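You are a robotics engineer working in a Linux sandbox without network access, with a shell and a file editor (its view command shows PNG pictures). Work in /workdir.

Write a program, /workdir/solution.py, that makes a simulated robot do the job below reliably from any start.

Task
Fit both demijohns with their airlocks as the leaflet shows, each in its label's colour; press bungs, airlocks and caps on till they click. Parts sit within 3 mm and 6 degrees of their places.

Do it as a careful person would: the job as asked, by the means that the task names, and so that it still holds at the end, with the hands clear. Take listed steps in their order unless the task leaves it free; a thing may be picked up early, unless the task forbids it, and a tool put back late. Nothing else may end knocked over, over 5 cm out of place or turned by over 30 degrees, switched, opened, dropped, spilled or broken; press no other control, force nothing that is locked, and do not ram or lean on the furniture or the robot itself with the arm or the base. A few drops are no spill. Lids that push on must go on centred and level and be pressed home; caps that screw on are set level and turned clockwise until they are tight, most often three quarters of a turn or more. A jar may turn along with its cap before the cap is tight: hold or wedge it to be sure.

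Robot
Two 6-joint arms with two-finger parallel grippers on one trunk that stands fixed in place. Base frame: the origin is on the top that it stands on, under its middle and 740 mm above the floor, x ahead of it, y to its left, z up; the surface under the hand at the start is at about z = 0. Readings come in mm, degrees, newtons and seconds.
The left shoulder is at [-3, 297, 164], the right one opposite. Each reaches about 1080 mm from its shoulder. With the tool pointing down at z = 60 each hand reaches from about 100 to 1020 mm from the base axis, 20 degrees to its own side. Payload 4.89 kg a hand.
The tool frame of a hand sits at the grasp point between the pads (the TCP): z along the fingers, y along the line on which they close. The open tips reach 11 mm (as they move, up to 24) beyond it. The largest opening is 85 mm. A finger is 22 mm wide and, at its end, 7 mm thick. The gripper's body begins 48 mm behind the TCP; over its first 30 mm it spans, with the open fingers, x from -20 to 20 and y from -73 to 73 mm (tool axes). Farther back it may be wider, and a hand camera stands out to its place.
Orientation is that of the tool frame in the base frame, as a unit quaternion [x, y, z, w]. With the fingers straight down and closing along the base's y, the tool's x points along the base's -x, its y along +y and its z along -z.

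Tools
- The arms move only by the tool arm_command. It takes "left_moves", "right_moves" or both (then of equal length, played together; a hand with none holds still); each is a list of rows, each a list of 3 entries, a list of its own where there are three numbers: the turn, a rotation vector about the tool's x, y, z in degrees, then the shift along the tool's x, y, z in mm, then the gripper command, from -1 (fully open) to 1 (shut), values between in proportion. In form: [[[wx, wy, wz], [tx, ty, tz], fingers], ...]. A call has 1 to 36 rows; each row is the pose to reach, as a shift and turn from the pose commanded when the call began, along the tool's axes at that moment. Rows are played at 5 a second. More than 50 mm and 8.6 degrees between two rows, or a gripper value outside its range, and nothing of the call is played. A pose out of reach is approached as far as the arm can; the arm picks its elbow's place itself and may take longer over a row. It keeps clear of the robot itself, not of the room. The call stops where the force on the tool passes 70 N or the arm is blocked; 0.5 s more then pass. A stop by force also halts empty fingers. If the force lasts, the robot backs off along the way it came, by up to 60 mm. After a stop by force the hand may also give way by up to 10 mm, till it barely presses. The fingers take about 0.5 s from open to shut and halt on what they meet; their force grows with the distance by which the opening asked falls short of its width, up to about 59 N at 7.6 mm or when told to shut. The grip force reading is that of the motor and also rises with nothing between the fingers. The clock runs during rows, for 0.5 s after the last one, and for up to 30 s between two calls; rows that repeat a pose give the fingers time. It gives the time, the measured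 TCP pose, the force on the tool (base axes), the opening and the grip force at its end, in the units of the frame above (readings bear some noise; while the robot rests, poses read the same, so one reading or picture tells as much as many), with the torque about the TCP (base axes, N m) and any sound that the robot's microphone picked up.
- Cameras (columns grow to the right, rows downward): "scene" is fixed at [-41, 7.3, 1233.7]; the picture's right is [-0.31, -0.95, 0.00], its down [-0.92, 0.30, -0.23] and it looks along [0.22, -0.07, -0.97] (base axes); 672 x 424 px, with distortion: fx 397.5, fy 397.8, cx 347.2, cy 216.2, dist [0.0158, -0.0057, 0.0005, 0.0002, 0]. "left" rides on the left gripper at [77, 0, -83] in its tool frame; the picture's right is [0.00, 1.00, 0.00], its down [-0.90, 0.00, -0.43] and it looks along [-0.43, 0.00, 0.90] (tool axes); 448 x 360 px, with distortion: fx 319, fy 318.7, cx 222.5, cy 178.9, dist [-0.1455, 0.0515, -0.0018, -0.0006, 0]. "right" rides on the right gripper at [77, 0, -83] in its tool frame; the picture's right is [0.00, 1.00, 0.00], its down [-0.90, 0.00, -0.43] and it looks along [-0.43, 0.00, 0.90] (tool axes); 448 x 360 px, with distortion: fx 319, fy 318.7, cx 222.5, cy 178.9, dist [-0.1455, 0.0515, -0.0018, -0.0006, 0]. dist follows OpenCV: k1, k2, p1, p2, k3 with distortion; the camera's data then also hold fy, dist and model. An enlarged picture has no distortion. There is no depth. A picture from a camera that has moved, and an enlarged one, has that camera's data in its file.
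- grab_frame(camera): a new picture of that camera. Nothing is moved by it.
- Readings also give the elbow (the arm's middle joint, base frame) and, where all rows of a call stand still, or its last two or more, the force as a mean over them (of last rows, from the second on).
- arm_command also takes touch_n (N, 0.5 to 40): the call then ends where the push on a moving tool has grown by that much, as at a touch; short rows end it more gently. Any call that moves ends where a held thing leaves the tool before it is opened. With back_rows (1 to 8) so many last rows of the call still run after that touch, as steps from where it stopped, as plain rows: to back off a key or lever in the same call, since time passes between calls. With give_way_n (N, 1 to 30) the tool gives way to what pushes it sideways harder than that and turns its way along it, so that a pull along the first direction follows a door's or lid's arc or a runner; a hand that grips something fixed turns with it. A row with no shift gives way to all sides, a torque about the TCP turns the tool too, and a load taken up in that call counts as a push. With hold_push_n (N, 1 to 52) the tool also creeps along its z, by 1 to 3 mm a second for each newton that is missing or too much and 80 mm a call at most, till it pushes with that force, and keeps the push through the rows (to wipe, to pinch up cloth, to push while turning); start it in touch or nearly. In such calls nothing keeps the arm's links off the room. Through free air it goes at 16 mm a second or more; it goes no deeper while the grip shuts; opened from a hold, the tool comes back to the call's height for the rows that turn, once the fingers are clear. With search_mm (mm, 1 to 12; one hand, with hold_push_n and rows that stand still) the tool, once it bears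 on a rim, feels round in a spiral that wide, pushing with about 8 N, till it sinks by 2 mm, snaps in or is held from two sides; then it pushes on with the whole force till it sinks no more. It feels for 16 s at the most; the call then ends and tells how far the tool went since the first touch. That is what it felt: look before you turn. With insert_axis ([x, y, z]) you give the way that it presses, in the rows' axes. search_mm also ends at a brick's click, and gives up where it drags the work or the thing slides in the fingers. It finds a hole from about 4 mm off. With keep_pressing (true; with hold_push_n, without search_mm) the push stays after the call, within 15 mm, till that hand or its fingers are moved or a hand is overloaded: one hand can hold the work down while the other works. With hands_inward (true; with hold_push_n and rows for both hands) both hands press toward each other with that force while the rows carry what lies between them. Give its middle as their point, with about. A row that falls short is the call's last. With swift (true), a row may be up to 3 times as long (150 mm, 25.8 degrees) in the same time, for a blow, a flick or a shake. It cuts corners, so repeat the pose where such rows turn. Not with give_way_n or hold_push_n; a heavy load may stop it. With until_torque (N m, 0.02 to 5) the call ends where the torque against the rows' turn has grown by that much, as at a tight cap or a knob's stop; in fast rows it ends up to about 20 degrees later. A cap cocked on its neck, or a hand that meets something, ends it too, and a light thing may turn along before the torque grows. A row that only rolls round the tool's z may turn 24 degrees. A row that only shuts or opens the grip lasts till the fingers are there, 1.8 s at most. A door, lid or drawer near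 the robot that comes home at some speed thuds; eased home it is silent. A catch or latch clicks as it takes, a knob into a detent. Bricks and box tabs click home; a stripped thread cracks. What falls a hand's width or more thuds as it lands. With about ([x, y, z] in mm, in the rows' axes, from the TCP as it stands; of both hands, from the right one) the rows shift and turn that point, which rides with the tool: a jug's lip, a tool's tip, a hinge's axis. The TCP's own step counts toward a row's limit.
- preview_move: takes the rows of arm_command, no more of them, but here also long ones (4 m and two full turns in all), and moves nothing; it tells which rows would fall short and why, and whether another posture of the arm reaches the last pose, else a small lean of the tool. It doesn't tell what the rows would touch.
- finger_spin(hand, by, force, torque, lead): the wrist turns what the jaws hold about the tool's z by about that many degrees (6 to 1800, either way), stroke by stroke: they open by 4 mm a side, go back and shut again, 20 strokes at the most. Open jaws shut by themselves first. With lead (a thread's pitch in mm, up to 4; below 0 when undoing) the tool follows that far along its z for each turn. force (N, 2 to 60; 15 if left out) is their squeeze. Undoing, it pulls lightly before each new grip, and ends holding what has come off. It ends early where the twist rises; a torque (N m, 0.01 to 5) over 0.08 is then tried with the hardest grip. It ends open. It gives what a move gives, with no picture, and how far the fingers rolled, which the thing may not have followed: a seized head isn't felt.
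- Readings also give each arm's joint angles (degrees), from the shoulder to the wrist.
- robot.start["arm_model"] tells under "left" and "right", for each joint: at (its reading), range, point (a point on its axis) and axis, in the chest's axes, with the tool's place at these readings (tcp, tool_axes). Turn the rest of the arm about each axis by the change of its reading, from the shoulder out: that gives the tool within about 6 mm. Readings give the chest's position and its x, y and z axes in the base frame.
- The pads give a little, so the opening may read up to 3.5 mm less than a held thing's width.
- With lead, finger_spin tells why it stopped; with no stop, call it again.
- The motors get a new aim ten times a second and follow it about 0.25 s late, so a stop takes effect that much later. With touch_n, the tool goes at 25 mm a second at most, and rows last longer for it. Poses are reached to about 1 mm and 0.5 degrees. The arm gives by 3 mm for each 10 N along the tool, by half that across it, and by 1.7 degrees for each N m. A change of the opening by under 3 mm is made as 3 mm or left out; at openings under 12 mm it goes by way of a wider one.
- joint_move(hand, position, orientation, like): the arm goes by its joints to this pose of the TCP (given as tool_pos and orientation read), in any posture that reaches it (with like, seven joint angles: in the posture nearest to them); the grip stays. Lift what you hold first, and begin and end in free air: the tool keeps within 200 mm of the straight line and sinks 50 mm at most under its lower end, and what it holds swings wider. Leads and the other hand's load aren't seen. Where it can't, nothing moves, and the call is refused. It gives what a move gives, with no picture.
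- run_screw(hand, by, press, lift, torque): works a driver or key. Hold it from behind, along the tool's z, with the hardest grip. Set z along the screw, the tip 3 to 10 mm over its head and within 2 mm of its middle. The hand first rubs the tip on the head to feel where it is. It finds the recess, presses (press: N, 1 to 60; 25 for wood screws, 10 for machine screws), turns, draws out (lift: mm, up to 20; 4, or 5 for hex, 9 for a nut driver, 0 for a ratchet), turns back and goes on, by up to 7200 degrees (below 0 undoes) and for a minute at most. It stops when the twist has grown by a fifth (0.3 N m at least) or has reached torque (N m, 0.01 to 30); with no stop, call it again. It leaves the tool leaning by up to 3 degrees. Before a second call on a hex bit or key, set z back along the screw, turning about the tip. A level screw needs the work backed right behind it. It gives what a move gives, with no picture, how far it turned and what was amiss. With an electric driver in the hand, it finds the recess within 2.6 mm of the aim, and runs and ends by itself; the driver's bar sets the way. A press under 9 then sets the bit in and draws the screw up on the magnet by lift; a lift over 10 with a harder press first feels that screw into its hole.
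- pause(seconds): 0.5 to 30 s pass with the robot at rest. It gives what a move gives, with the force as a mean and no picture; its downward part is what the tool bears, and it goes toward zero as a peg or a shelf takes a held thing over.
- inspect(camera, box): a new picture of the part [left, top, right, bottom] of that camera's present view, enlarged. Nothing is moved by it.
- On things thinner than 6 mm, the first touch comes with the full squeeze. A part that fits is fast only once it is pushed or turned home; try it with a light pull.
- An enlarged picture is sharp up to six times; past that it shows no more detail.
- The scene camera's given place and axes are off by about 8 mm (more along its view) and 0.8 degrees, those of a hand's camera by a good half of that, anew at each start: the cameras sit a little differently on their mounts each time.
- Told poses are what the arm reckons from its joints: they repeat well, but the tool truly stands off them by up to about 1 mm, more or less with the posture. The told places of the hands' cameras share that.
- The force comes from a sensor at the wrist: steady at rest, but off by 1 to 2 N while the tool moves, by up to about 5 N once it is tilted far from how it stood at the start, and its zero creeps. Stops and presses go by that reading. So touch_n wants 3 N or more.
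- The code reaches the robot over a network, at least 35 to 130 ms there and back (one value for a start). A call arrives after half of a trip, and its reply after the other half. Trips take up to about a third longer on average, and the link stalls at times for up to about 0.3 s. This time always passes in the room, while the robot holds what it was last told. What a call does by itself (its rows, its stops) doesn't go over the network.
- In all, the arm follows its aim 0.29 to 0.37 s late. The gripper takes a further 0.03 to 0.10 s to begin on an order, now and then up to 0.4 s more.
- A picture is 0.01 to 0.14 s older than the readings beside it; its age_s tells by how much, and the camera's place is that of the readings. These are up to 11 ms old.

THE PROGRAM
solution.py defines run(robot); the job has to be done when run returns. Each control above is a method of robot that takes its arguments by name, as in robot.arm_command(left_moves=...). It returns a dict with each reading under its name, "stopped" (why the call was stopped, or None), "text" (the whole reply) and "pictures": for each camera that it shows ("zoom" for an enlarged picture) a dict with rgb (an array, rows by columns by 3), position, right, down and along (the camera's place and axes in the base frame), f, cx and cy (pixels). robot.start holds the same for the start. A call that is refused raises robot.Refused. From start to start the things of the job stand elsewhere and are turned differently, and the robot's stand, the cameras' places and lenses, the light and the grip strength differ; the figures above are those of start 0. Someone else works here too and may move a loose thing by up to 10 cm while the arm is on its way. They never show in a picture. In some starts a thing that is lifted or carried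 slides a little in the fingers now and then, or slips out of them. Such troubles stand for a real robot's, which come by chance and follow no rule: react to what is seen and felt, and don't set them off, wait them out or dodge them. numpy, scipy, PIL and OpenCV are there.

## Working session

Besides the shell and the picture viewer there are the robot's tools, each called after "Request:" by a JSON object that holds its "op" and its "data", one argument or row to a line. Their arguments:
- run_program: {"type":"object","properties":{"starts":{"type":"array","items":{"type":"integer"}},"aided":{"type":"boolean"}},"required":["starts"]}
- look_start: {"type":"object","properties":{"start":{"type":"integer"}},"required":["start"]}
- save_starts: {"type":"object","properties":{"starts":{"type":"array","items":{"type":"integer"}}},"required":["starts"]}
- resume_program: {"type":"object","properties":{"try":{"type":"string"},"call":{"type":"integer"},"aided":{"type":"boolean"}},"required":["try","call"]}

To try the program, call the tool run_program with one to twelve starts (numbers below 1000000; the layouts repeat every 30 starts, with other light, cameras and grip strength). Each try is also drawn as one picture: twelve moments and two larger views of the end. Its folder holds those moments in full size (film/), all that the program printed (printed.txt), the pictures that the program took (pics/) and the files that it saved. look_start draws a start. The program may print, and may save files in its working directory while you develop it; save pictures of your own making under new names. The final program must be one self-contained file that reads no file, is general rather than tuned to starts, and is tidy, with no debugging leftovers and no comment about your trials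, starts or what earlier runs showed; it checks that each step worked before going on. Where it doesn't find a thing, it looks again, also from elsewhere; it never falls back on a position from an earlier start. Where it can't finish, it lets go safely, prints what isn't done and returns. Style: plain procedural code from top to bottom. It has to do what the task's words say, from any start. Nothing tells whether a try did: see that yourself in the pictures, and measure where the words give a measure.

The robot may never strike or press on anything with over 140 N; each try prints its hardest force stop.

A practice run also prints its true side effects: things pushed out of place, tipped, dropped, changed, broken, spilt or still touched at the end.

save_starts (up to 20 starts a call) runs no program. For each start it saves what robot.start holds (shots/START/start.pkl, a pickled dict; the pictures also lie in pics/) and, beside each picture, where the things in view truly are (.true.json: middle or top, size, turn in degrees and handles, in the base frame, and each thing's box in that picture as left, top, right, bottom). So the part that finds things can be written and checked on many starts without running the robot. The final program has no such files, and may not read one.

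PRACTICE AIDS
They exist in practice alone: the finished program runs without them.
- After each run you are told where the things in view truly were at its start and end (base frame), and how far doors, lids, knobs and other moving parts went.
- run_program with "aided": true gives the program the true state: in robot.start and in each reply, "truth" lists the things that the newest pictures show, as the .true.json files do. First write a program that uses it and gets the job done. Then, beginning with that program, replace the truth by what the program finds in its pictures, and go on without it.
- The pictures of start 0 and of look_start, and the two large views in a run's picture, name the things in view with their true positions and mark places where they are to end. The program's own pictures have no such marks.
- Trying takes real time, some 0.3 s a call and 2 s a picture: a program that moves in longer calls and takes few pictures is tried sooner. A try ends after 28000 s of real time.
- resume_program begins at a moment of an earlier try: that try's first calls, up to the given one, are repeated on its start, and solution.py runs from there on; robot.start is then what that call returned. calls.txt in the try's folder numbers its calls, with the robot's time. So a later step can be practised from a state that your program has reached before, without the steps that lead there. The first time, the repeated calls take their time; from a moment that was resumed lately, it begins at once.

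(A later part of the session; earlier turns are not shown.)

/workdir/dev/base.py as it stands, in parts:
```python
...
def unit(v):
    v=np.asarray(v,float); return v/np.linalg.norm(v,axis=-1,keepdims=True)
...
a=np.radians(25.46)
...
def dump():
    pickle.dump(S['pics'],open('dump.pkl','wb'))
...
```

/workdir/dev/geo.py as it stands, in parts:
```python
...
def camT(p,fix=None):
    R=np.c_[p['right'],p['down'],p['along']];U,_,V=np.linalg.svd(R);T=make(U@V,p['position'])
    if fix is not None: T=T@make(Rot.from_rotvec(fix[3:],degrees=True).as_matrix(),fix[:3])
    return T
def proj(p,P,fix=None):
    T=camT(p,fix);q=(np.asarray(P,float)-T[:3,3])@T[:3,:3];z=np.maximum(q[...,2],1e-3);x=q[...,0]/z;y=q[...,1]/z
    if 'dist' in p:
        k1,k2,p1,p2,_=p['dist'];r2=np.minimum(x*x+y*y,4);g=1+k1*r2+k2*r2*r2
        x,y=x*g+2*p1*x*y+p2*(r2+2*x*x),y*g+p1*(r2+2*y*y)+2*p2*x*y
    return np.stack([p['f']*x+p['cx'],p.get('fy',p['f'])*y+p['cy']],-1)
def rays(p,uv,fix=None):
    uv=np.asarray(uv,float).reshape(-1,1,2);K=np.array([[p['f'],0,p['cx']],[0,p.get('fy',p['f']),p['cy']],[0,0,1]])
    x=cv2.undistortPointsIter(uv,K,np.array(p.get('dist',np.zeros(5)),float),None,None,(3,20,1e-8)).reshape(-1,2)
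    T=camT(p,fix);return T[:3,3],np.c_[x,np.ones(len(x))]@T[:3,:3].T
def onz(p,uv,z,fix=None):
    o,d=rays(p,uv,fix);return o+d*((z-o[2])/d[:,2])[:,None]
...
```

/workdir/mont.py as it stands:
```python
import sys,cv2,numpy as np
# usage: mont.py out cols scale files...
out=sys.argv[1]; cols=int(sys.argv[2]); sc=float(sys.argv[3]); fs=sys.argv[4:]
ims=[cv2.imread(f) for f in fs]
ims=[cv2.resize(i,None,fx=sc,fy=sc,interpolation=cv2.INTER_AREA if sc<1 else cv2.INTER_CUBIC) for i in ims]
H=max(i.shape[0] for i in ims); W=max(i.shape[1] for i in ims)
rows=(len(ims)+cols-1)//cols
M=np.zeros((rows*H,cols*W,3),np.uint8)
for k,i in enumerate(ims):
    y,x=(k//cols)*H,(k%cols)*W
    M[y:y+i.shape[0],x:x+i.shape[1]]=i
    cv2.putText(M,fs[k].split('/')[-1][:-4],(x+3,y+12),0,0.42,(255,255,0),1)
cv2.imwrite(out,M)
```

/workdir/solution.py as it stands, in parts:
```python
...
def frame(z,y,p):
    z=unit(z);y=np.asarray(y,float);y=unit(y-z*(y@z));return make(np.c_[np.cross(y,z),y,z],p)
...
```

```bash
cd /workdir/dev; cat > t7.py <<'EOF'
from geo import *
def pic(s): return pickle.load(open(f'../shots/{s}/start.pkl','rb'))['pictures']['scene']
def tri(obs):
    A=np.zeros((3,3));b=np.zeros(3)
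    for s,uv in obs:
        o,d=rays(pic(s),uv);d=unit(d[0]);Q=np.eye(3)-np.outer(d,d);A+=Q;b+=Q@o
    return np.linalg.solve(A,b)
def ony(s,uv,y=0):
    o,d=rays(pic(s),uv);d=d[0];return o+d*(y-o[1])/d[1]
print('pole9',ony(9,[320,293]),ony(9,[265,110]),ony(9,[258,45]))
print('pole19',ony(19,[872-672,298]),ony(19,[750-672,0]))
print('pole5',ony(5,[1102-672,265]),ony(5,[1168-672,110]))
print('plate19',ony(19,[812-672,330]),ony(19,[915-672,295]),'base',ony(19,[880-672,335]),ony(19,[880-672,360]))
print('plate16',ony(16,[437,688-424]),ony(16,[508,722-424]))
for s,uvs in ((5,[[1206-672,210],[815-672,272],[970-672,418],[1058-672,143]]),(9,[[618,250],[138,240]]),(0,[[456,18],[65,126],[110,405]]),(3,[[744-672,792-424],[800-672,470-424],[1275-672,470-424]]),(12,[[627,282]])):
    print(s,onz(pic(s),uvs,0).round())
print('shelf',tri([(5,[953-672,38]),(7,[945-672,432-424])]),tri([(5,[953-672,52]),(7,[948-672,441-424])]), 'bracket',tri([(5,[900-672,80]),(7,[886-672,482-424])]))
print('wall corner', tri([(5,[1087-672,30]),(7,[1108-672,440-424])]))
D=pickle.load(open('../runs/005_start3/dump.pkl','rb'))
fix=np.array([0.26,4.08,-5.09,-0.12,0.24,-0.01])
print(onz(D[0],[[200,319],[40,250],[10,100]],0,fix))
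EOF
python3 t7.py; python3 -c "
import pickle,cv2,numpy as np
ims=[pickle.load(open(f'../shots/{s}/start.pkl','rb'))['pictures']['scene']['rgb'] for s in (10,18,26,21)]
m=np.vstack([np.hstack(ims[:2]),np.hstack(ims[2:4])])
cv2.imwrite(f'../pics/a.png',m[:,:,::-1])
"
```

```text
pole9 [12.43  0.   79.01] [-143.06    0.    757.55] [-143.9     0.    894.45]
pole19 [-19.07   0.   119.81] [-124.87    0.    573.2 ]
pole5 [26.55  0.   52.89] [-136.77    0.    752.45]
plate19 [-123.58    0.    109.19] [64.35  0.   89.46] base [-12.82   0.    43.22] [-18.55   0.    -6.18]
plate16 [ 74.57  -0.   109.21] [-110.8    -0.    132.53]
5 [[ -39. -658.    0.]
 [ 820.  759.    0.]
 [ -83.  761.    0.]
 [ 816. -641.    0.]]
9 [[ 791. -680.    0.]
 [ -76.  714.    0.]]
0 [[ 806. -684.    0.]
 [ 824.  716.    0.]
 [ -78.  731.    0.]]
3 [[-103.  749.    0.]
 [ 796.  688.    0.]
 [ 786. -705.    0.]]
12 [[ 805. -673.    0.]]
shelf [897.93 -98.04 696.21] [708.13  43.27 731.18] bracket [1191.15  -17.66  462.05]
wall corner [ 672.44 -669.54  625.51]
[[ 812.62 -420.16    0.  ]
 [ 651.43 -692.62    0.  ]
 [ 394.41 -671.07    0.  ]]
```

View /workdir/pics/a.png

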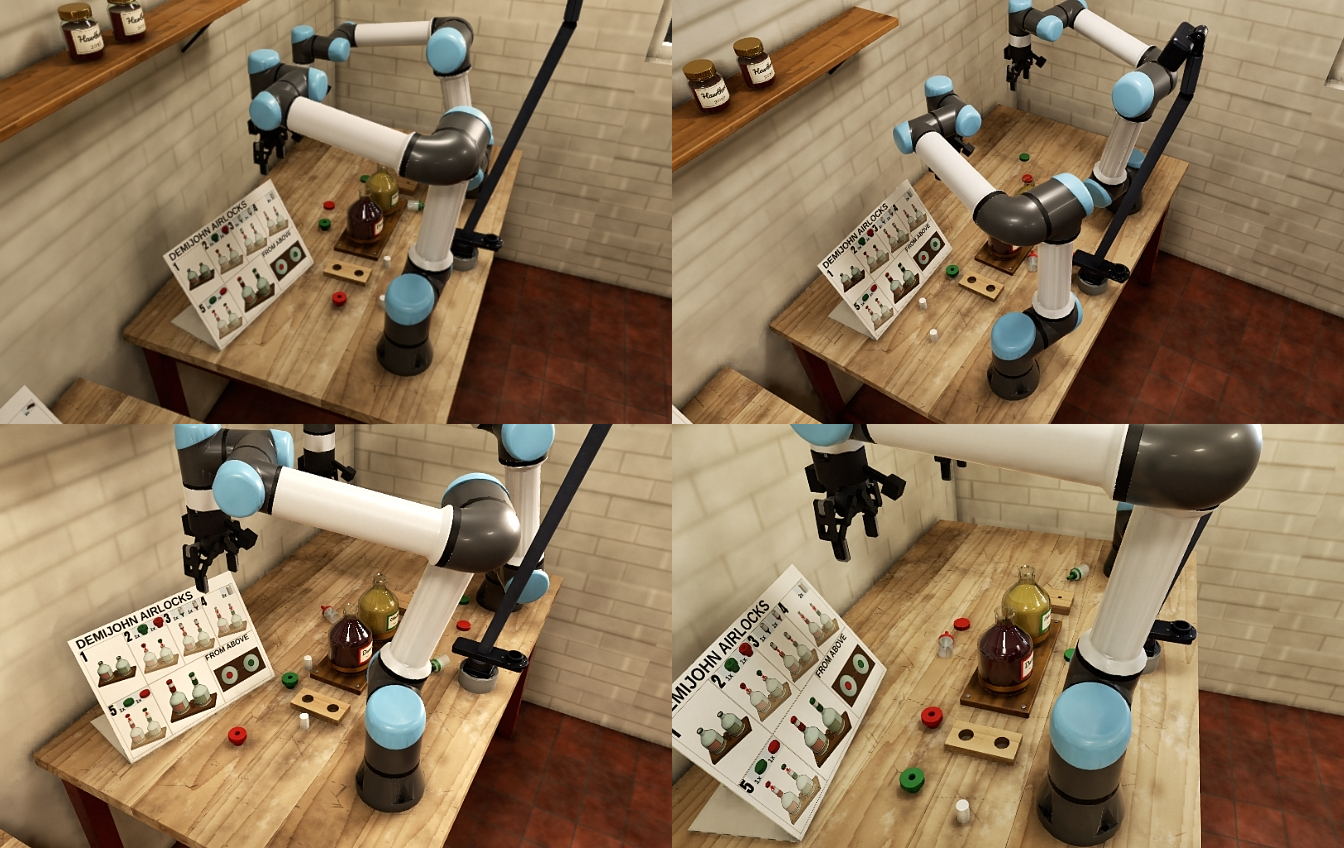

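```bash
mkdir -p /workdir/src; cd /workdir/src; cat > p1_arm.py <<'EOF'
import itertools

import cv2
import numpy as np
from scipy import ndimage
from scipy.optimize import least_squares
from scipy.spatial.transform import Rotation

HANDS = ("left", "right")
UP = np.array([0.0, 0.0, 1.0])


# ---------------------------------------------------------------- poses

def unit(v):
    v = np.asarray(v, float)
    return v / np.maximum(np.linalg.norm(v, axis=-1, keepdims=True), 1e-9)


def turn(rotvec):
    return Rotation.from_rotvec(rotvec, degrees=True).as_matrix()


def turn_of(axes):
    return Rotation.from_matrix(axes).as_rotvec(degrees=True)


def angle_between(a, b):
    return np.degrees(np.arccos(np.clip(unit(a) @ unit(b), -1, 1)))


def make_pose(axes, place):
    pose = np.eye(4)
    pose[:3, :3], pose[:3, 3] = axes, place
    return pose


def pose_along(place, axis):
    """A pose at place whose z is axis; its y is level where the axis isn't upright."""
    z = unit(axis)
    y = unit(np.cross(UP if abs(z[2]) < 0.95 else [-1.0, 0, 0], z))
    return make_pose(np.c_[np.cross(y, z), y, z], place)


def shifted(pose, by):
    return make_pose(pose[:3, :3], pose[:3, 3] + by)


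def apply(pose, points):
    return np.asarray(points, float) @ pose[:3, :3].T + pose[:3, 3]


def between(a, b, share):
    swing = turn(turn_of(a[:3, :3].T @ b[:3, :3]) * share)
    return make_pose(a[:3, :3] @ swing, a[:3, 3] + share * (b[:3, 3] - a[:3, 3]))


def apart(a, b):
    """Distance in mm and angle in degrees between two poses."""
    return np.linalg.norm(a[:3, 3] - b[:3, 3]), np.linalg.norm(turn_of(a[:3, :3].T @ b[:3, :3]))


def ring(count):
    angles = np.arange(count) * 2 * np.pi / count
    return np.c_[np.cos(angles), np.sin(angles), 0 * angles]


# ---------------------------------------------------------------- the arms
# The figures are the right arm's; the left one is its mirror image.

ARM_FOOT = np.array([60.0, -420.0, 164.0])
UPPER_ARM, FOREARM, WRIST_SIDE, WRIST_LINK, WRIST_TO_TCP = 425.0, 392.0, 134.0, 100.0, 242.0
TOOL_AT_ZERO = np.array([[-1.0, 0, 0], [0, 0, 1], [0, 1, 0]])
MIRROR = np.diag([1.0, -1, 1, 1])
JOINT_LOW = np.array([-165.0, -90, 15, -62, 14, -171])
JOINT_HIGH = np.array([165.0, 105, 161, 268, 165, 171])
PARKED = np.array([-35.0, -22, 92, 70, 90, 0])


def skeleton(hand, joints):
    """For rows of joint angles: the tool poses, and the links as (one end, other end, radius)."""
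    q = np.radians(np.atleast_2d(joints))
    swing = Rotation.from_euler("z", q[:, :1]).as_matrix()
    out, side = swing[:, :, 0], swing[:, :, 1]
    pitch = q[:, 1] + q[:, 2] - q[:, 3]
    upper, fore, link = (np.sin(a)[:, None] * out + np.cos(a)[:, None] * UP
                         for a in (q[:, 1], q[:, 1] + q[:, 2], pitch + np.pi / 2))
    foot = np.tile(ARM_FOOT, (len(q), 1))
    elbow = foot + UPPER_ARM * upper
    wrist = elbow + FOREARM * fore
    centre = wrist + WRIST_SIDE * side + WRIST_LINK * link
    tools = np.tile(np.eye(4), (len(q), 1, 1))
    bend = Rotation.from_euler("YXY", np.c_[pitch, -q[:, 4], q[:, 5]]).as_matrix()
    tools[:, :3, :3] = swing @ bend @ TOOL_AT_ZERO
    tools[:, :3, 3] = centre + WRIST_TO_TCP * tools[:, :3, 2]
    links = {"foot": (foot - 164 * UP, foot + 20 * UP, 62),
             "shoulder": (foot + 38 * side, foot + 158 * side, 62),
             "upper": (foot + 138 * side, elbow + 138 * side, 52),
             "elbow": (elbow + 20 * side, elbow + 150 * side, 60),
             "fore": (elbow + 7 * side, wrist + 7 * side, 42),
             "wrist": (wrist - 13 * side, wrist + 127 * side, 44),
             "link": (centre - 120 * link, centre, 42)}
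    if hand == "left":
        tools = MIRROR @ tools @ MIRROR
        links = {name: (a * [1, -1, 1], b * [1, -1, 1], r) for name, (a, b, r) in links.items()}
    return tools, links


def joints_for(hand, poses):
    """Joint angles (elbow up, wrist unflipped) for rows of tool poses."""
    poses = np.asarray(poses).reshape(-1, 4, 4)
    if hand == "left":
        poses = MIRROR @ poses @ MIRROR
    centre = poses[:, :3, 3] - WRIST_TO_TCP * poses[:, :3, 2] - ARM_FOOT
    span = np.maximum(np.hypot(centre[:, 0], centre[:, 1]), WRIST_SIDE)
    swing = np.arctan2(centre[:, 1], centre[:, 0]) - np.arcsin(WRIST_SIDE / span)
    bend = Rotation.from_euler("z", -swing[:, None]).as_matrix() @ poses[:, :3, :3] @ TOOL_AT_ZERO.T
    pitch = np.arctan2(-bend[:, 0, 1], -bend[:, 2, 1])
    out = np.sqrt(span ** 2 - WRIST_SIDE ** 2) - WRIST_LINK * np.cos(pitch)
    up = centre[:, 2] + WRIST_LINK * np.sin(pitch)
    fold = (out ** 2 + up ** 2 - UPPER_ARM ** 2 - FOREARM ** 2) / (2 * UPPER_ARM * FOREARM)
    elbow = np.arccos(np.clip(fold, -1, 1))
    lean = np.arctan2(out, up) - np.arctan2(FOREARM * np.sin(elbow), UPPER_ARM + FOREARM * np.cos(elbow))
    q = np.degrees(np.c_[swing, lean, elbow, lean + elbow - pitch, np.arccos(np.clip(bend[:, 1, 1], -1, 1)),
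                         np.arctan2(-bend[:, 1, 0], bend[:, 1, 2])])
    q[span < WRIST_SIDE + 25, 2] = 180
    middle = (JOINT_LOW + JOINT_HIGH) / 2
    return (q - middle + 180) % 360 + middle - 180


def tip_reach(opening):
    """How far the fingertips stand beyond the TCP at this opening."""
    return np.sqrt(57.5 ** 2 - (opening / 2 - 5.5) ** 2) - 33


def hand_balls(opening):
    """The hand as balls (x, y, z, radius with its margin) in the tool frame."""
    tip, y = tip_reach(opening), opening / 2
    finger = [(x, y + 3.5, tip - back, 4.7) for x in (-7.5, 0, 7.5) for back in (3.5, 13, 23, 33)]
    finger += [(0, y + 8, tip - back, 8) for back in (14, 26, 38)]
    finger += [(x, y + 19, tip - 46, 14) for x in (-6, 6)]
    finger += [(x, y / 2 + 10, tip / 2 - 58, 12) for x in (-9, 9)]
    finger += [(0, y / 2 + 39, tip - 66, 19), (0, 56, -80, 21), (0, 17, -68, 24)]
    body = [(0, 0, z, 44) for z in (-112, -140, -170, -205, -242, -268)]
    body += [(85, 0, -100, 25), (55, 0, -114, 14), (-44, 0, -102, 28)]
    return np.array(finger + [(x, -y, z, r) for x, y, z, r in finger] + body, float)
EOF
cat > p2_room.py <<'EOF'


# ---------------------------------------------------------------- keeping clear

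def box(pose, half):
    return {"pose": pose, "half": np.array(half, float)}


def drum(pose, radius, low, high):
    middle = make_pose(pose[:3, :3], apply(pose, [0, 0, (low + high) / 2]))
    return {"pose": middle, "half": np.array([radius, (high - low) / 2])}


def solid_distance(solid, points):
    local = (points - solid["pose"][:3, 3]) @ solid["pose"][:3, :3]
    if len(solid["half"]) == 2:
        local = np.stack([np.hypot(local[..., 0], local[..., 1]), local[..., 2]], -1)
    over = np.abs(local) - solid["half"]
    return np.sqrt((np.maximum(over, 0) ** 2).sum(-1)) + np.minimum(over.max(-1), 0)


def rod_distance(a, b, points):
    along, offset = (b - a)[:, None], points - a[:, None]
    share = np.clip((offset * along).sum(-1) / (along * along).sum(-1), 0, 1)
    return np.sqrt(((offset - share[..., None] * along) ** 2).sum(-1))


MAST = [drum(np.eye(4), 46, 0, 100), box(make_pose(np.eye(3), [-20, 0, 105]), [98, 27, 20]),
        drum(pose_along([-5, 0, 100], [-140, 0, 660]), 30, 0, 720),
        box(make_pose(np.eye(3), [-110, 0, 1050]), [130, 90, 260])]
WALLS = [box(make_pose(np.eye(3), [1280, 0, 0]), [500, 2000, 2000]),
         box(make_pose(np.eye(3), [1130, 1000, 1170]), [500, 1250, 500]),
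         box(make_pose(np.eye(3), [0, -1290, 0]), [2000, 500, 2000])]


def clearance(hand, joints, solids, other, opening, load=None):
    """For rows of joint angles: the room left to the things around, and to the robot's own limits."""
    joints = np.atleast_2d(joints)
    own = 2 * np.minimum(joints - JOINT_LOW, JOINT_HIGH - joints).min(1)
    room = np.full(len(joints), -1.0)
    valid = own > -8
    if not valid.any():
        return room, own
    tools, links = skeleton(hand, joints[valid])
    balls = hand_balls(opening) if load is None else np.vstack([hand_balls(opening), load])
    points = balls[:, :3] @ tools[:, :3, :3].transpose(0, 2, 1) + tools[:, None, :3, 3]
    radii = balls[:, 3]
    near_self = [(rod_distance(*links["fore"][:2], points) - radii).min(1) - links["fore"][2] - 4]
    for name, count in (("link", 3), ("wrist", 3), ("fore", 8), ("elbow", 3), ("upper", 8)):
        if name == "wrist":
            for a, b, radius in (links["foot"], links["shoulder"], links["upper"]):
                near_self.append((rod_distance(a, b, points) - radii).min(1) - radius - 29)
        a, b, radius = links[name]
        points = np.hstack([points, a[:, None] + np.linspace(0, 1, count)[:, None] * (b - a)[:, None]])
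        radii = np.r_[radii, np.full(count, radius + 2.0)]
    for a, b, radius in other:
        near_self.append((rod_distance(a, b, points) - radii).min(1) - radius - 30)
    own[valid] = np.minimum(own[valid], np.min(near_self, 0))
    gaps = np.minimum(points[..., 2] - radii, 60)
    flat, flat_gaps, flat_radii = points.reshape(-1, 3), gaps.reshape(-1), np.tile(radii, len(points))
    for solid in solids + MAST + WALLS:
        top = solid["pose"][2, 3] + np.linalg.norm(solid["half"])
        low = np.flatnonzero(flat[:, 2] - flat_radii < top + 40)
        flat_gaps[low] = np.minimum(flat_gaps[low], solid_distance(solid, flat[low]) - flat_radii[low])
    room[valid] = gaps.min(1)
    return room, own


def arm_rods(hand, joints):
    """A resting arm as rods that the other arm keeps clear of."""
    tools, links = skeleton(hand, joints)
    parts = [([0, 0, -260], [0, 0, -100], 44), ([0, -55, -70], [0, 55, -70], 22),
             ([0, -48, -5], [0, 48, -5], 22), ([0, 0, -110], [85, 0, -100], 22)]
    return list(links.values()) + [(apply(tools[0], [a]), apply(tools[0], [b]), r) for a, b, r in parts]


def joint_line(a, b, step=2.0):
    count = int(np.abs((b - a) * [2, 2, 1.5, 1, 1, 0.6]).max() / step) + 2
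    return np.linspace(a, b, count)


def joint_cost(a, b):
    return np.linalg.norm((a - b) * [1.5, 1.5, 1.2, 0.8, 0.8, 0.5], axis=-1)


def find_way(hand, start, goal, check, carrying):
    """Corner points in joint space from start to goal, or None; check gives the clearance of joint rows."""
    ends = np.array([start, goal])
    end_room, end_own = check(ends)
    end_tools = skeleton(hand, ends)[0]

    def free(rows):
        room, own = check(rows)
        tools = skeleton(hand, rows)[0]
        need_room, need_own = 22.0, 3.0
        for k in (0, 1):
            away = np.linalg.norm(tools[:, :3, 3] - end_tools[k, :3, 3], axis=1) + joint_cost(rows, ends[k])
            need_room = np.minimum(need_room, end_room[k] - 1 + 0.12 * away)
            need_own = np.minimum(need_own, end_own[k] - 1.5 + 0.04 * away)
        x, y, z = tools[:, :3, 3].T
        bounds = (x > -20) & (x < 680) & (np.abs(y) < 640) & (z < 480) if carrying else (x > -60) & (z < 800)
        return (room >= need_room) & (own >= need_own) & bounds

    def joined(a, b):
        line = joint_line(a, b)
        return free(line[3::6] if len(line) > 12 else line).all() and free(line).all()

    if joined(start, goal):
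        return [start, goal]
    rng = np.random.default_rng(0)
    from_start, from_goal, tried = [], [], set()
    for spread in (10, 18, 28, 40, 55):
        vias = start + rng.uniform(0, 1, (70, 1)) * (goal - start) + rng.normal(0, spread, (70, 6))
        raised = [shifted(tool, [rng.normal(spread, spread), rng.normal(0, spread), rng.uniform(30, 300)])
                  for tool in end_tools for _ in range(15)]
        vias = np.vstack([vias, joints_for(hand, raised)])
        vias = vias[free(vias)]
        for via in vias[np.argsort(joint_cost(vias, start) + joint_cost(vias, goal))][:30]:
            first, second = joined(start, via), joined(via, goal)
            if first and second:
                return [start, via, goal]
            from_start += [via] * bool(first)
            from_goal += [via] * bool(second)
        pairs = sorted((joint_cost(start, a) + joint_cost(a, b) + joint_cost(b, goal), i, j)
                       for i, a in enumerate(from_start) for j, b in enumerate(from_goal) if (i, j) not in tried)
        for _, i, j in pairs[:40]:
            tried.add((i, j))
            if joined(from_start[i], from_goal[j]):
                return [start, from_start[i], from_goal[j], goal]
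    return None
EOF
cat > p3_move.py <<'EOF'


# ---------------------------------------------------------------- moving

def call(job, name, **arguments):
    reply = getattr(job["robot"], name)(**arguments)
    if "left_tool_pos" in reply:
        job["reading"] = reply
    return reply


def tool_pose(job, hand):
    reading = job["reading"]
    return make_pose(Rotation.from_quat(reading[hand + "_orientation"]).as_matrix(), reading[hand + "_tool_pos"])


def joints_now(job, hand):
    return np.delete(np.array(job["reading"][hand + "_joint angles"], float), 2)


def other_hand(hand):
    return HANDS[hand == "left"]


def rows_for(job, hand, poses):
    back = np.linalg.inv(tool_pose(job, hand))
    fingers = float(np.clip(1 - job["opening"][hand] / 42.5, -1, 1))
    return [[turn_of((back @ pose)[:3, :3]).tolist(), (back @ pose)[:3, 3].tolist(), fingers] for pose in poses]


def play(job, hand, poses, **options):
    """Moves the hand through poses; False if a call was cut short."""
    calls = -(-len(poses) // 36)
    for chunk in np.array_split(np.array(poses), calls):
        if call(job, "arm_command", **{hand + "_moves": rows_for(job, hand, chunk)}, **options)["stopped"]:
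            return False
    return True


def straight(start, goal, step):
    distance, angle = apart(start, goal)
    count = int(max(distance / step, angle / 6)) + 1
    return [between(start, goal, (k + 1) / count) for k in range(count)]


def glide(job, hand, goal, step=25, **options):
    """A straight move; True if the hand got there."""
    done = play(job, hand, straight(tool_pose(job, hand), goal, step) + [goal], **options)
    distance, angle = apart(tool_pose(job, hand), goal)
    return done and distance < 4 and angle < 2


def set_fingers(job, hand, opening):
    job["opening"][hand] = opening
    play(job, hand, [tool_pose(job, hand)] * 3)
    return job["reading"][hand + "_grip_width"]


def way_poses(hand, way):
    """Tool poses along a way, spaced to fit the rows and easing in and out of its corners."""
    poses = []
    for a, b in zip(way, way[1:]):
        line = joint_line(a, b, 0.5)
        tools = skeleton(hand, line)[0]
        steps = [max(d / 42, t / 7.4, np.abs(line[1] - line[0]).max() / 10)
                 for d, t in map(apart, tools, tools[1:])]
        length = np.r_[0, np.cumsum(steps)]
        marks = np.linspace(0, length[-1], int(length[-1]) + 2)
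        marks = np.r_[marks[1] / 3, marks[1:-1], length[-1] - marks[1] / 3, length[-1]]
        shares = np.interp(marks, length, np.linspace(0, 1, len(line)))
        poses += list(skeleton(hand, a + shares[:, None] * (b - a))[0])
    return poses + poses[-1:]
EOF
cat > ../dev/ex5.py <<'EOF'
import pickle
np.set_printoptions(precision=2,suppress=True,linewidth=150)
a=np.radians(25.46)
CAM=make_pose(np.c_[[0,1,0],[-np.cos(a),0,-np.sin(a)],[-np.sin(a),0,np.cos(a)]],[77,0,-83])
PICS=[]
def down(p,yaw=0,tilt=0): return make_pose(turn([0,0,yaw])@np.diag([-1.,1,-1])@turn([0,tilt,0]),p)
def zoom(job,h,p,size,tag=None):
    C=tool_pose(job,h)@CAM;q=C[:3,:3].T@(np.array(p,float)-C[:3,3]);x=q[:2]/q[2];r2=x@x
    u=319*x*(1-.1455*r2+.0515*r2*r2)+[222.5,178.9];hw=max(319*size/2/q[2],30)
    r=call(job,'inspect',camera=h,box=[int(max(0,u[0]-hw*1.24)),int(max(0,u[1]-hw)),int(min(448,u[0]+hw*1.24)),int(min(360,u[1]+hw))])
    p=dict(r['pictures']['zoom']);p['hand']=h;p['tag']=tag;p['left']=tool_pose(job,'left');p['rightT']=tool_pose(job,'right');PICS.append(p)
SOL=[box(make_pose(np.eye(3),[320,30,8]),[72,170,8])]+[drum(make_pose(np.eye(3),[320,y,0]),r,0,z) for y in(-55,115) for r,z in((62,120),(45,145),(23,250))]+[box(make_pose(turn([0,0,21]),[601,317,133]),[96,210,133])]
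def go(job,h,T):
    o=other_hand(h);rods=arm_rods(o,joints_now(job,o))
    chk=lambda q:clearance(h,q,SOL,rods,85)
    g=joints_for(h,T)[0] if np.shape(T)==(4,4) else T
    way=find_way(h,joints_for(h,tool_pose(job,h))[0],g,chk,False)
    if way is None: print('NOWAY',g,chk(g));return
    ok=play(job,h,way_poses(h,way));print('go',h,len(way),ok,np.round(apart(tool_pose(job,h),skeleton(h,g)[0][0]),2),joints_now(job,h)-g)
def say(job,h,tag=''):
    r=job['reading'];print('  ',tag,r['stopped'],r[h+'_tool_pos'],r[h+'_contact_force'],r[h+'_wrist_torque'],r[h+'_grip_width'],r[h+'_finger_force'],[l for l in r['text'].split('\n') if not l.startswith(('left_','right_','chest','left joints','right joints'))])
def view(job,h,tg,cp):
    tg=np.array(tg,float);cp=np.array(cp,float);o=other_hand(h);rods=arm_rods(o,joints_now(job,o))
    Ts=[pose_along(cp,tg-cp)@make_pose(turn([0,0,k]),[0,0,0])@np.linalg.inv(CAM) for k in range(0,360,15)]
    q=joints_for(h,Ts);room,own=clearance(h,q,SOL,rods,85);k=np.argmax(np.minimum(np.minimum(room,own),20)-joint_cost(q,joints_now(job,h))/100);print('view',room[k],own[k]);go(job,h,Ts[k])
def run(robot):
    job={'robot':robot,'reading':robot.start,'opening':{'left':85,'right':85}}
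    try: body(job)
    finally: pickle.dump(PICS,open('dump.pkl','wb'))
EOF
cat > ../dev/ex5b.py <<'EOF'
def body(job):
    L,R=HANDS
    go(job,L,PARKED)
    view(job,R,[201,-11,18],[201,-11,330]);zoom(job,R,[201,-11,18],90,'air')
    view(job,R,[201,-11,18],[260,-30,420]);zoom(job,R,[201,-11,18],90,'air')
    view(job,R,[168,77,18],[200,-150,260]);zoom(job,R,[168,77,18],60,'cup');zoom(job,R,[210,161,15],60,'bung')
    view(job,R,[383,-160,21],[480,-330,150]);zoom(job,R,[383,-160,21],90,'air')
    view(job,R,[520,60,420],[420,-130,420])
    for name,c,z,w in (('bung',[210,161,15],39,60),('cup',[168,77,18],50,45)):
        job['opening'][L]=w
        go(job,L,down([c[0],c[1],130],0));glide(job,L,down([c[0],c[1],z],0));set_fingers(job,L,0);say(job,L,name)
        glide(job,L,down([c[0],c[1],130],0));zoom(job,L,[c[0],c[1],130-z+c[2]],70,name)
        for T in (down([520,60,430],35),down([530,80,440],60,45)):
            go(job,L,T);zoom(job,R,apply(tool_pose(job,L),[0,0,z-c[2]]),60,name)
        go(job,L,down([320,115,290],0));zoom(job,L,[320,115,230],90,name)
        if name=='bung':
            glide(job,L,down([320,115,245],0));say(job,L)
            for i in range(3):
                glide(job,L,down([320,115,200],0),step=3,touch_n=5);say(job,L,'touch')
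                break
            for f in (10,20,30,40,50):
                play(job,L,[tool_pose(job,L)]*6,hold_push_n=f);say(job,L,f)
            set_fingers(job,L,60);say(job,L,'open');glide(job,L,down([320,115,300],0));zoom(job,L,[320,115,200],70,'seated')
            print([t for t in job['reading']['truth'] if 'bung' in t['name']])
        else:
            go(job,L,down([c[0],c[1],130],0));glide(job,L,down([c[0],c[1],z],0));set_fingers(job,L,w);glide(job,L,down([c[0],c[1],130],0))
    go(job,L,PARKED)
    view(job,R,[320,115,200],[400,-70,300]);zoom(job,R,[320,115,195],70,'seated')
EOF
cat p1_arm.py p2_room.py p3_move.py ../dev/ex5.py ../dev/ex5b.py > ../solution.py
```

```text
(no output)
```

Request:
{"op": "run_program", "data": {
  "starts": [3],
  "aided": true
}}

```text
start 3: the program ran to its end; ended at 99 s after 50 calls; force stops 0; side effects: none; picture: runs/009_start3/film.png
truly, at the start (base frame, mm): bubble cup middle [177.0, 234.0, 18.0], turned -120.0 degrees; bubble cup middle [168.0, 77.0, 18.0], turned 132.0 degrees; red bung middle [256.0, 427.0, 15.0], turned 114.0 degrees; red airlock middle [383.0, -160.0, 21.0], turned -138.0 degrees; red airlock cap middle [378.0, -372.0, 6.0], turned 165.0 degrees; green bung middle [210.0, 161.0, 15.0], turned -8.0 degrees; green airlock middle [201.0, -11.0, 18.0], turned -15.0 degrees; green airlock cap middle [203.0, -373.0, 6.0], turned 53.0 degrees; airlock leaflet middle [601.0, 317.0, 133.0], turned -69.0 degrees; airlock block middle [310.0, -230.0, 14.0], turned -90.0 degrees; bung block middle [310.0, 290.0, 10.0], turned -90.0 degrees
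truly, at the end (base frame, mm): bubble cup middle [177.0, 234.0, 18.0], turned -120.0 degrees; bubble cup middle [168.0, 77.0, 18.0], turned 132.0 degrees; red bung middle [256.0, 427.0, 15.0], turned 114.0 degrees; red airlock middle [383.0, -160.0, 21.0], turned -138.0 degrees; red airlock cap middle [378.0, -372.0, 6.0], turned 165.0 degrees; green bung middle [320.0, 114.0, 197.0], turned -7.0 degrees; green airlock middle [201.0, -11.0, 18.0], turned -15.0 degrees; green airlock cap middle [203.0, -373.0, 6.0], turned 53.0 degrees; airlock block middle [310.0, -230.0, 14.0], turned -90.0 degrees; bung block middle [310.0, 290.0, 10.0], turned -90.0 degrees; airlock leaflet middle [601.0, 317.0, 133.0], turned -69.0 degrees
True [2.08 0.24] [ 0.28 -0.07  0.04 -0.22  0.26 -0.12]
go left 3 True [0.83 0.23] [-0.03 -0.02 -0.2  -0.33 -0.1  -0.03]
   bung None [209.7, 161.5, 39.6] [-0.6, 1.0, 4.1] [-0.05, 0.05, 0.0] 34.0 40.3 ['clock: 29.2']
go left 4 True [1.14 0.18] [ 0.01  0.02  0.07  0.19  0.1  -0.09]
go left 3 True [0.47 0.31] [ 0.13  0.11 -0.25 -0.1   0.19  0.16]
go left 2 True [1.37 0.43] [ 0.08 -0.02 -0.03  0.15 -0.2   0.58]
    None [319.9, 115.1, 245.2] [0.4, 0.2, 0.4] [-0.06, 0.05, 0.01] 34.0 40.0 ['clock: 44.4']
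   touch stopped in row 11 (left hand): the force on the tool changed by as much as was asked; the commanded pose now lies on the row's line, as far along as the tool got [319.9, 115.1, 221.8] [0.4, 0.0, 1.3] [-0.01, 0.03, 0.01] 34.0 39.7 ['clock: 47.2', "stopped in row 11 (left hand): the force on the tool changed by as much as was asked; the commanded pose now lies on the row's line, as far along as the tool got"]
   10 None [319.9, 115.0, 221.7] [-2.4, 1.5, 12.2] [0.12, 0.09, 0.08] 34.0 40.6 ['clock: 49.1']
   20 None [320.2, 114.4, 221.4] [-3.9, -1.1, 18.3] [0.09, 0.12, 0.06] 34.4 43.5 ['clock: 51.2']
   30 None [320.2, 114.4, 221.3] [-6.0, -0.1, 28.3] [0.14, 0.18, 0.08] 34.4 44.0 ['clock: 53.1']
   40 None [320.2, 114.4, 221.3] [-7.7, 1.5, 38.5] [0.15, 0.26, 0.09] 34.4 44.3 ['clock: 55.0']
   50 None [320.2, 114.4, 221.3] [-10.0, 2.5, 48.5] [0.22, 0.27, 0.1] 34.4 43.8 ['clock: 57.0']
   open None [320.2, 114.4, 221.4] [-0.1, -0.2, 0.5] [0.02, -0.01, 0.02] 59.6 0.0 ['clock: 58.9']
[{'name': 'red bung', 'centre': [256.0, 427.0, 15.0], 'size': [42.0, 42.0, 30.0], 'yaw': 114.0, 'tilt': 0, 'foot_top_z': [0.0, 30.0]}, {'name': 'green bung', 'centre': [320.0, 114.0, 197.0], 'size': [42.0, 42.0, 30.0], 'yaw': -7.0, 'tilt': 0, 'foot_top_z': [182.0, 212.0]}, {'name': 'bung block', 'centre': [310.0, 290.0, 10.0], 'size': [64.0, 136.0, 20.0], 'yaw': -90.0, 'tilt': 0, 'foot_top_z': [0.0, 20.0]}]
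go left 3 True [0.37 0.16] [ 0.16  0.17 -0.09 -0.02  0.1   0.16]
   cup None [167.8, 77.1, 50.2] [0.3, 0.1, 1.1] [-0.01, 0.05, 0.02] 20.4 46.0 ['clock: 67.6']
go left 3 True [3.32 0.23] [ 0.01  0.42 -0.33 -0.11  0.    0.01]
go left 3 True [1.46 0.08] [-0.07  0.01 -0.05 -0.2   0.09 -0.14]
go left 2 True [0.5  0.26] [-0.12  0.08 -0.13 -0.15 -0.1  -0.22]
go left 3 True [0.95 0.2 ] [ 0.06  0.17  0.01  0.08  0.2  -0.04]
go left 4 True [2.75 0.52] [ 0.4  0.4 -0.2  0.   0.  -0.1]
view 27.59306132316172 60.68609295960431
go right 2 True [0.55 0.08] [-0.01 -0.01  0.04 -0.11  0.06 -0.11]
```

```bash
cd /workdir; head -12 runs/009_start3/printed.txt | cut -c1-200; python3 mont.py pics/a.png 4 0.8 $(ls runs/009_start3/pics/*_zoom.png )
```

```text
go left 2 True [0.81 0.16] [-0.1 -0.2  0.1  0.1 -0.1 -0.2]
view 21.797065266669968 68.05035194795494
go right 3 True [0.28 0.24] [-0.01 -0.13  0.09  0.1  -0.06 -0.05]
view 60.0 65.50300347604684
go right 2 True [0.56 0.29] [ 0.17  0.02 -0.1   0.12  0.11  0.18]
view 19.84558964361416 63.73215079503714
go right 3 True [0.72 0.28] [ 0.12  0.21 -0.25 -0.31  0.    0.09]
view 60.0 66.16784087908167
go right 3 True [0.45 0.3 ] [-0.22 -0.08  0.08 -0.12 -0.14 -0.17]
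view 60.0 44.48259272153831
go right 2 True [2.08 0.24] [ 0.28 -0.07  0.04 -0.22  0.26 -0.12]
go left 3 True [0.83 0.23] [-0.03 -0.02 -0.2  -0.33 -0.1  -0.03]
```

View /workdir/pics/a.png

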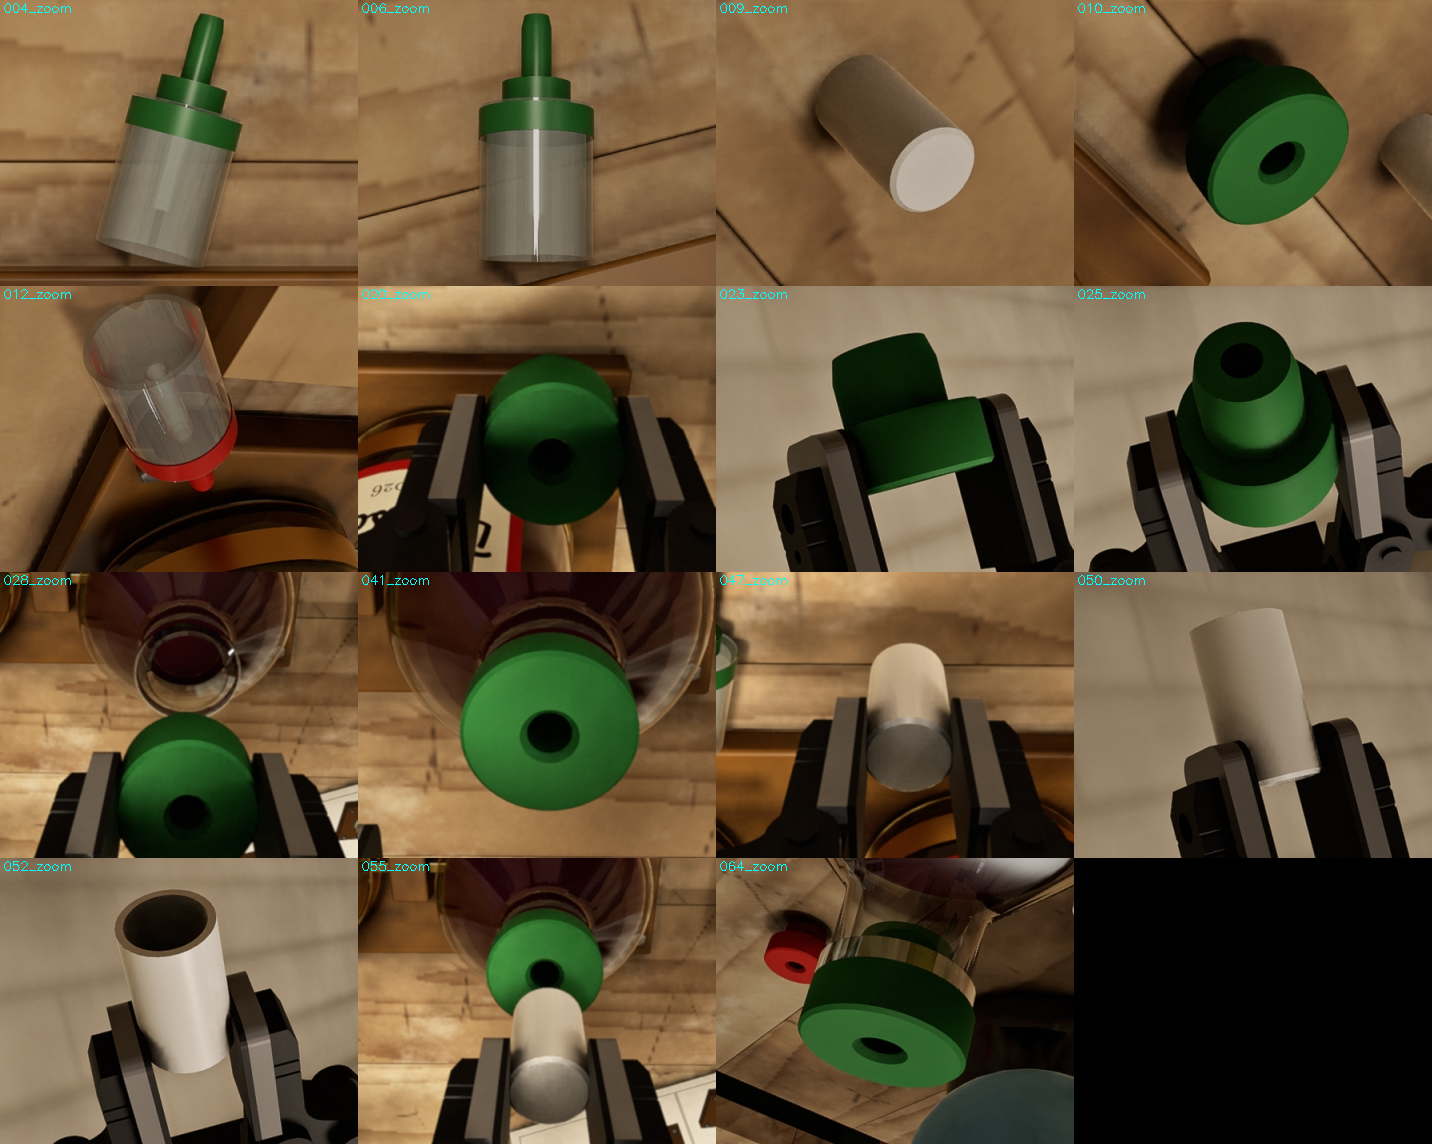

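```bash
cd /workdir/dev; cat > t8.py <<'EOF'
from geo import *
D=pickle.load(open('../runs/009_start3/dump.pkl','rb'))
fix=np.array([0.26,4.08,-5.09,-0.12,0.24,-0.01])
def side(p,c,a,z0,z1,r=27,res=0.14,fx=fix,gam=0.7):
    C=camT(p,fx);a=unit(a);s=unit(np.cross(C[:3,3]-c,a));print('elev',np.degrees(np.arcsin(unit(C[:3,3]-c)@a)),np.linalg.norm(C[:3,3]-c))
    Z,Sx=np.meshgrid(np.arange(z1,z0,-res),np.arange(-r,r,res),indexing='ij')
    uv=proj(p,c+Sx[...,None]*s+Z[...,None]*a,fx).astype(np.float32)
    im=(255*(cv2.remap(p['rgb'],uv[...,0],uv[...,1],cv2.INTER_CUBIC)/255)**gam).astype(np.uint8)
    for z in range(int(z0),int(z1)):
        y=int((z1-z)/res);cv2.line(im,(0,y),(14 if z%5==0 else 6,y),(0,0,255),1)
        if z%5==0:cv2.putText(im,str(z),(16,y+4),0,0.35,(0,0,255))
    for x in range(-25,26):
        u=int((x+r)/res);cv2.line(im,(u,0),(u,14 if x%5==0 else 6),(0,0,255),1)
        if x%5==0:cv2.putText(im,str(x),(u-8,24),0,0.33,(0,0,255))
    return im
a=[np.cos(np.radians(-14.5)),np.sin(np.radians(-14.5)),0]
o=[side(D[0],np.array([201,-11,18.]),a,-45,45)]
T=D[6]['left'];o.append(side(D[6],(T@[0,0,24.6,1])[:3],-T[:3,2],-45,45))
o.append(side(D[-1],np.array([320,114.4,197.]),[0,0,1],-45,45))
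cv2.imwrite('../pics/a.png',np.hstack(o)[:,:,::-1])
EOF
python3 t8.py
cat > ex5b.py <<'EOF'
def body(job):
    L,R=HANDS
    go(job,R,PARKED)
    c=[210,161,15];z=39
    job['opening'][L]=60
    go(job,L,down([c[0],c[1],130],0));glide(job,L,down([c[0],c[1],z],0));set_fingers(job,L,30);say(job,L)
    glide(job,L,down([c[0],c[1],130],0))
    go(job,L,down([320,-55,290],0))
    glide(job,L,down([320,-55,245],0));say(job,L)
    glide(job,L,down([320,-55,200],0),step=3,touch_n=5);say(job,L,'touch')
    for f in (10,20,30,40,50):
        play(job,L,[tool_pose(job,L)]*6,hold_push_n=f);say(job,L,f)
    set_fingers(job,L,60);say(job,L,'open');glide(job,L,down([320,-55,300],0));zoom(job,L,[320,-55,200],70,'seated')
    print([t for t in job['reading']['truth'] if 'green bung' in t['name']])
    set_fingers(job,L,14)
    glide(job,L,down([320,-55,245],0))
    glide(job,L,down([320,-55,200],0),step=3,touch_n=5);say(job,L,'touch')
    for f in (20,35,50):
        play(job,L,[tool_pose(job,L)]*6,hold_push_n=f);say(job,L,f)
    glide(job,L,down([320,-55,300],0));zoom(job,L,[320,-55,200],70,'seated')
    print([t for t in job['reading']['truth'] if 'green bung' in t['name']])
    go(job,L,PARKED)
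    view(job,R,[320,-55,200],[480,-200,215]);zoom(job,R,[320,-55,195],70,'seated')
EOF
cd ../src; cat p1_arm.py p2_room.py p3_move.py ../dev/ex5.py ../dev/ex5b.py > ../solution.py
```

```text
elev 0.5543063885172624 317.20575587748544
elev 4.787354022787003 220.87570707099815
elev 27.848143673016764 231.49080092088641
```

View /workdir/pics/a.png

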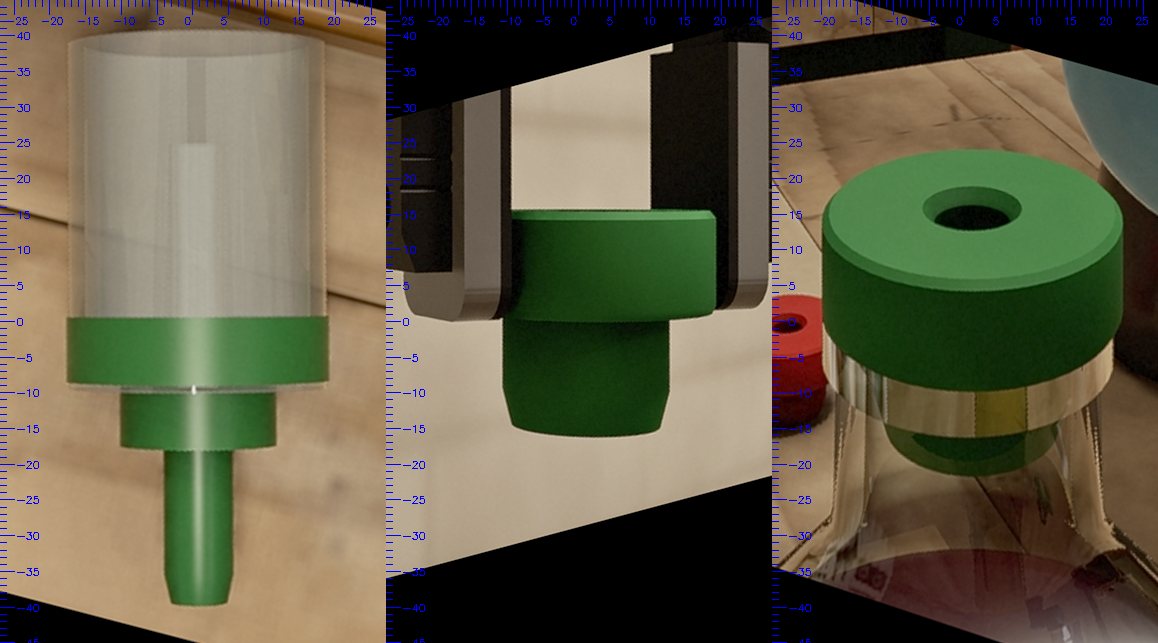

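Request:
{"op": "run_program", "data": {
  "starts": [3],
  "aided": true
}}

```text
start 3: the program ran to its end; ended at 58 s after 27 calls; force stops 0; side effects: none; picture: runs/010_start3/film.png
truly, at the start (base frame, mm): bubble cup middle [177.0, 234.0, 18.0], turned -120.0 degrees; bubble cup middle [168.0, 77.0, 18.0], turned 132.0 degrees; red bung middle [256.0, 427.0, 15.0], turned 114.0 degrees; red airlock middle [383.0, -160.0, 21.0], turned -138.0 degrees; red airlock cap middle [378.0, -372.0, 6.0], turned 165.0 degrees; green bung middle [210.0, 161.0, 15.0], turned -8.0 degrees; green airlock middle [201.0, -11.0, 18.0], turned -15.0 degrees; green airlock cap middle [203.0, -373.0, 6.0], turned 53.0 degrees; airlock leaflet middle [601.0, 317.0, 133.0], turned -69.0 degrees; airlock block middle [310.0, -230.0, 14.0], turned -90.0 degrees; bung block middle [310.0, 290.0, 10.0], turned -90.0 degrees
truly, at the end (base frame, mm): bubble cup middle [177.0, 234.0, 18.0], turned -120.0 degrees; bubble cup middle [168.0, 77.0, 18.0], turned 132.0 degrees; red bung middle [256.0, 427.0, 15.0], turned 114.0 degrees; red airlock middle [383.0, -160.0, 21.0], turned -138.0 degrees; red airlock cap middle [378.0, -372.0, 6.0], turned 165.0 degrees; green bung middle [320.0, -55.0, 197.0], turned -9.0 degrees; green airlock middle [201.0, -11.0, 18.0], turned -15.0 degrees; green airlock cap middle [203.0, -373.0, 6.0], turned 53.0 degrees; airlock block middle [310.0, -230.0, 14.0], turned -90.0 degrees
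[-0.1 -0.3  0.3  0.3 -0.1 -0.3]
go left 3 True [0.81 0.  ] [-0.03 -0.12 -0.   -0.13  0.    0.07]
    None [209.7, 161.2, 39.2] [-0.7, 1.0, 4.3] [-0.03, 0.04, 0.0] 36.0 26.2 ['clock: 12.4']
go left 3 True [0.63 0.  ] [0.02 0.06 0.01 0.07 0.   0.02]
    None [320.1, -55.1, 245.0] [0.3, -0.1, 0.1] [0.02, 0.03, 0.01] 40.4 44.6 ['clock: 19.5']
   touch stopped in row 11 (left hand): the force on the tool changed by as much as was asked; the commanded pose now lies on the row's line, as far along as the tool got [320.3, -55.2, 222.0] [0.3, 0.1, 1.6] [-0.04, -0.03, 0.02] 41.6 46.0 ['clock: 22.2', "stopped in row 11 (left hand): the force on the tool changed by as much as was asked; the commanded pose now lies on the row's line, as far along as the tool got"]
   10 None [320.4, -54.9, 221.9] [-0.4, 0.9, 9.8] [-0.01, 0.03, 0.02] 41.6 45.6 ['clock: 24.2']
   20 None [320.5, -55.2, 221.8] [-2.8, 0.4, 21.1] [0.08, 0.08, 0.01] 41.6 46.0 ['clock: 26.1']
   30 None [320.5, -55.1, 221.7] [-4.2, 2.2, 30.1] [0.06, 0.13, 0.02] 41.6 45.6 ['clock: 28.1']
   40 None [320.1, -55.2, 220.0] [-6.0, 7.2, 39.3] [0.22, 0.1, 0.17] 41.6 45.5 ['clock: 30.0', 'heard: snap']
   50 None [321.1, -55.0, 210.1] [-2.1, 6.4, 39.6] [0.23, 0.11, 0.26] 41.2 46.3 ['clock: 31.9']
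   open None [321.1, -55.0, 210.0] [0.0, 0.1, 0.8] [-0.02, 0.01, 0.03] 60.0 0.0 ['clock: 34.3']
[{'name': 'green bung', 'centre': [320.0, -55.0, 197.0], 'size': [42.0, 42.0, 30.0], 'yaw': -9.0, 'tilt': 0, 'foot_top_z': [182.0, 212.0]}]
   touch stopped in row 5 (left hand): the force on the tool changed by as much as was asked; the commanded pose now lies on the row's line, as far along as the tool got [320.1, -55.0, 236.7] [0.1, 0.4, 1.6] [-0.06, -0.06, 0.0] 14.0 0.1 ['clock: 40.6', "stopped in row 5 (left hand): the force on the tool changed by as much as was asked; the commanded pose now lies on the row's line, as far along as the tool got"]
   20 None [320.1, -55.2, 236.6] [-2.7, 3.1, 21.7] [0.19, 0.11, 0.01] 14.4 0.9 ['clock: 42.6']
   35 None [320.1, -55.3, 236.6] [-4.4, 5.3, 35.8] [0.3, 0.17, 0.02] 14.4 2.3 ['clock: 44.6']
   50 None [320.2, -55.5, 236.6] [-5.9, 7.2, 51.7] [0.48, 0.32, 0.04] 15.2 4.1 ['clock: 46.5']
[{'name': 'green bung', 'centre': [320.0, -55.0, 197.0], 'size': [42.0, 42.0, 30.0], 'yaw': -9.0, 'tilt': 0, 'foot_top_z': [182.0, 212.0]}]
go left 2 True [0.46 0.26] [-0.2  0.  -0.1 -0.2 -0.2 -0.2]
view 56.892249949491024 42.70434018216804
go right 2 True [0.15 0.28] [-0.11 -0.04  0.16 -0.09 -0.15 -0.16]
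```

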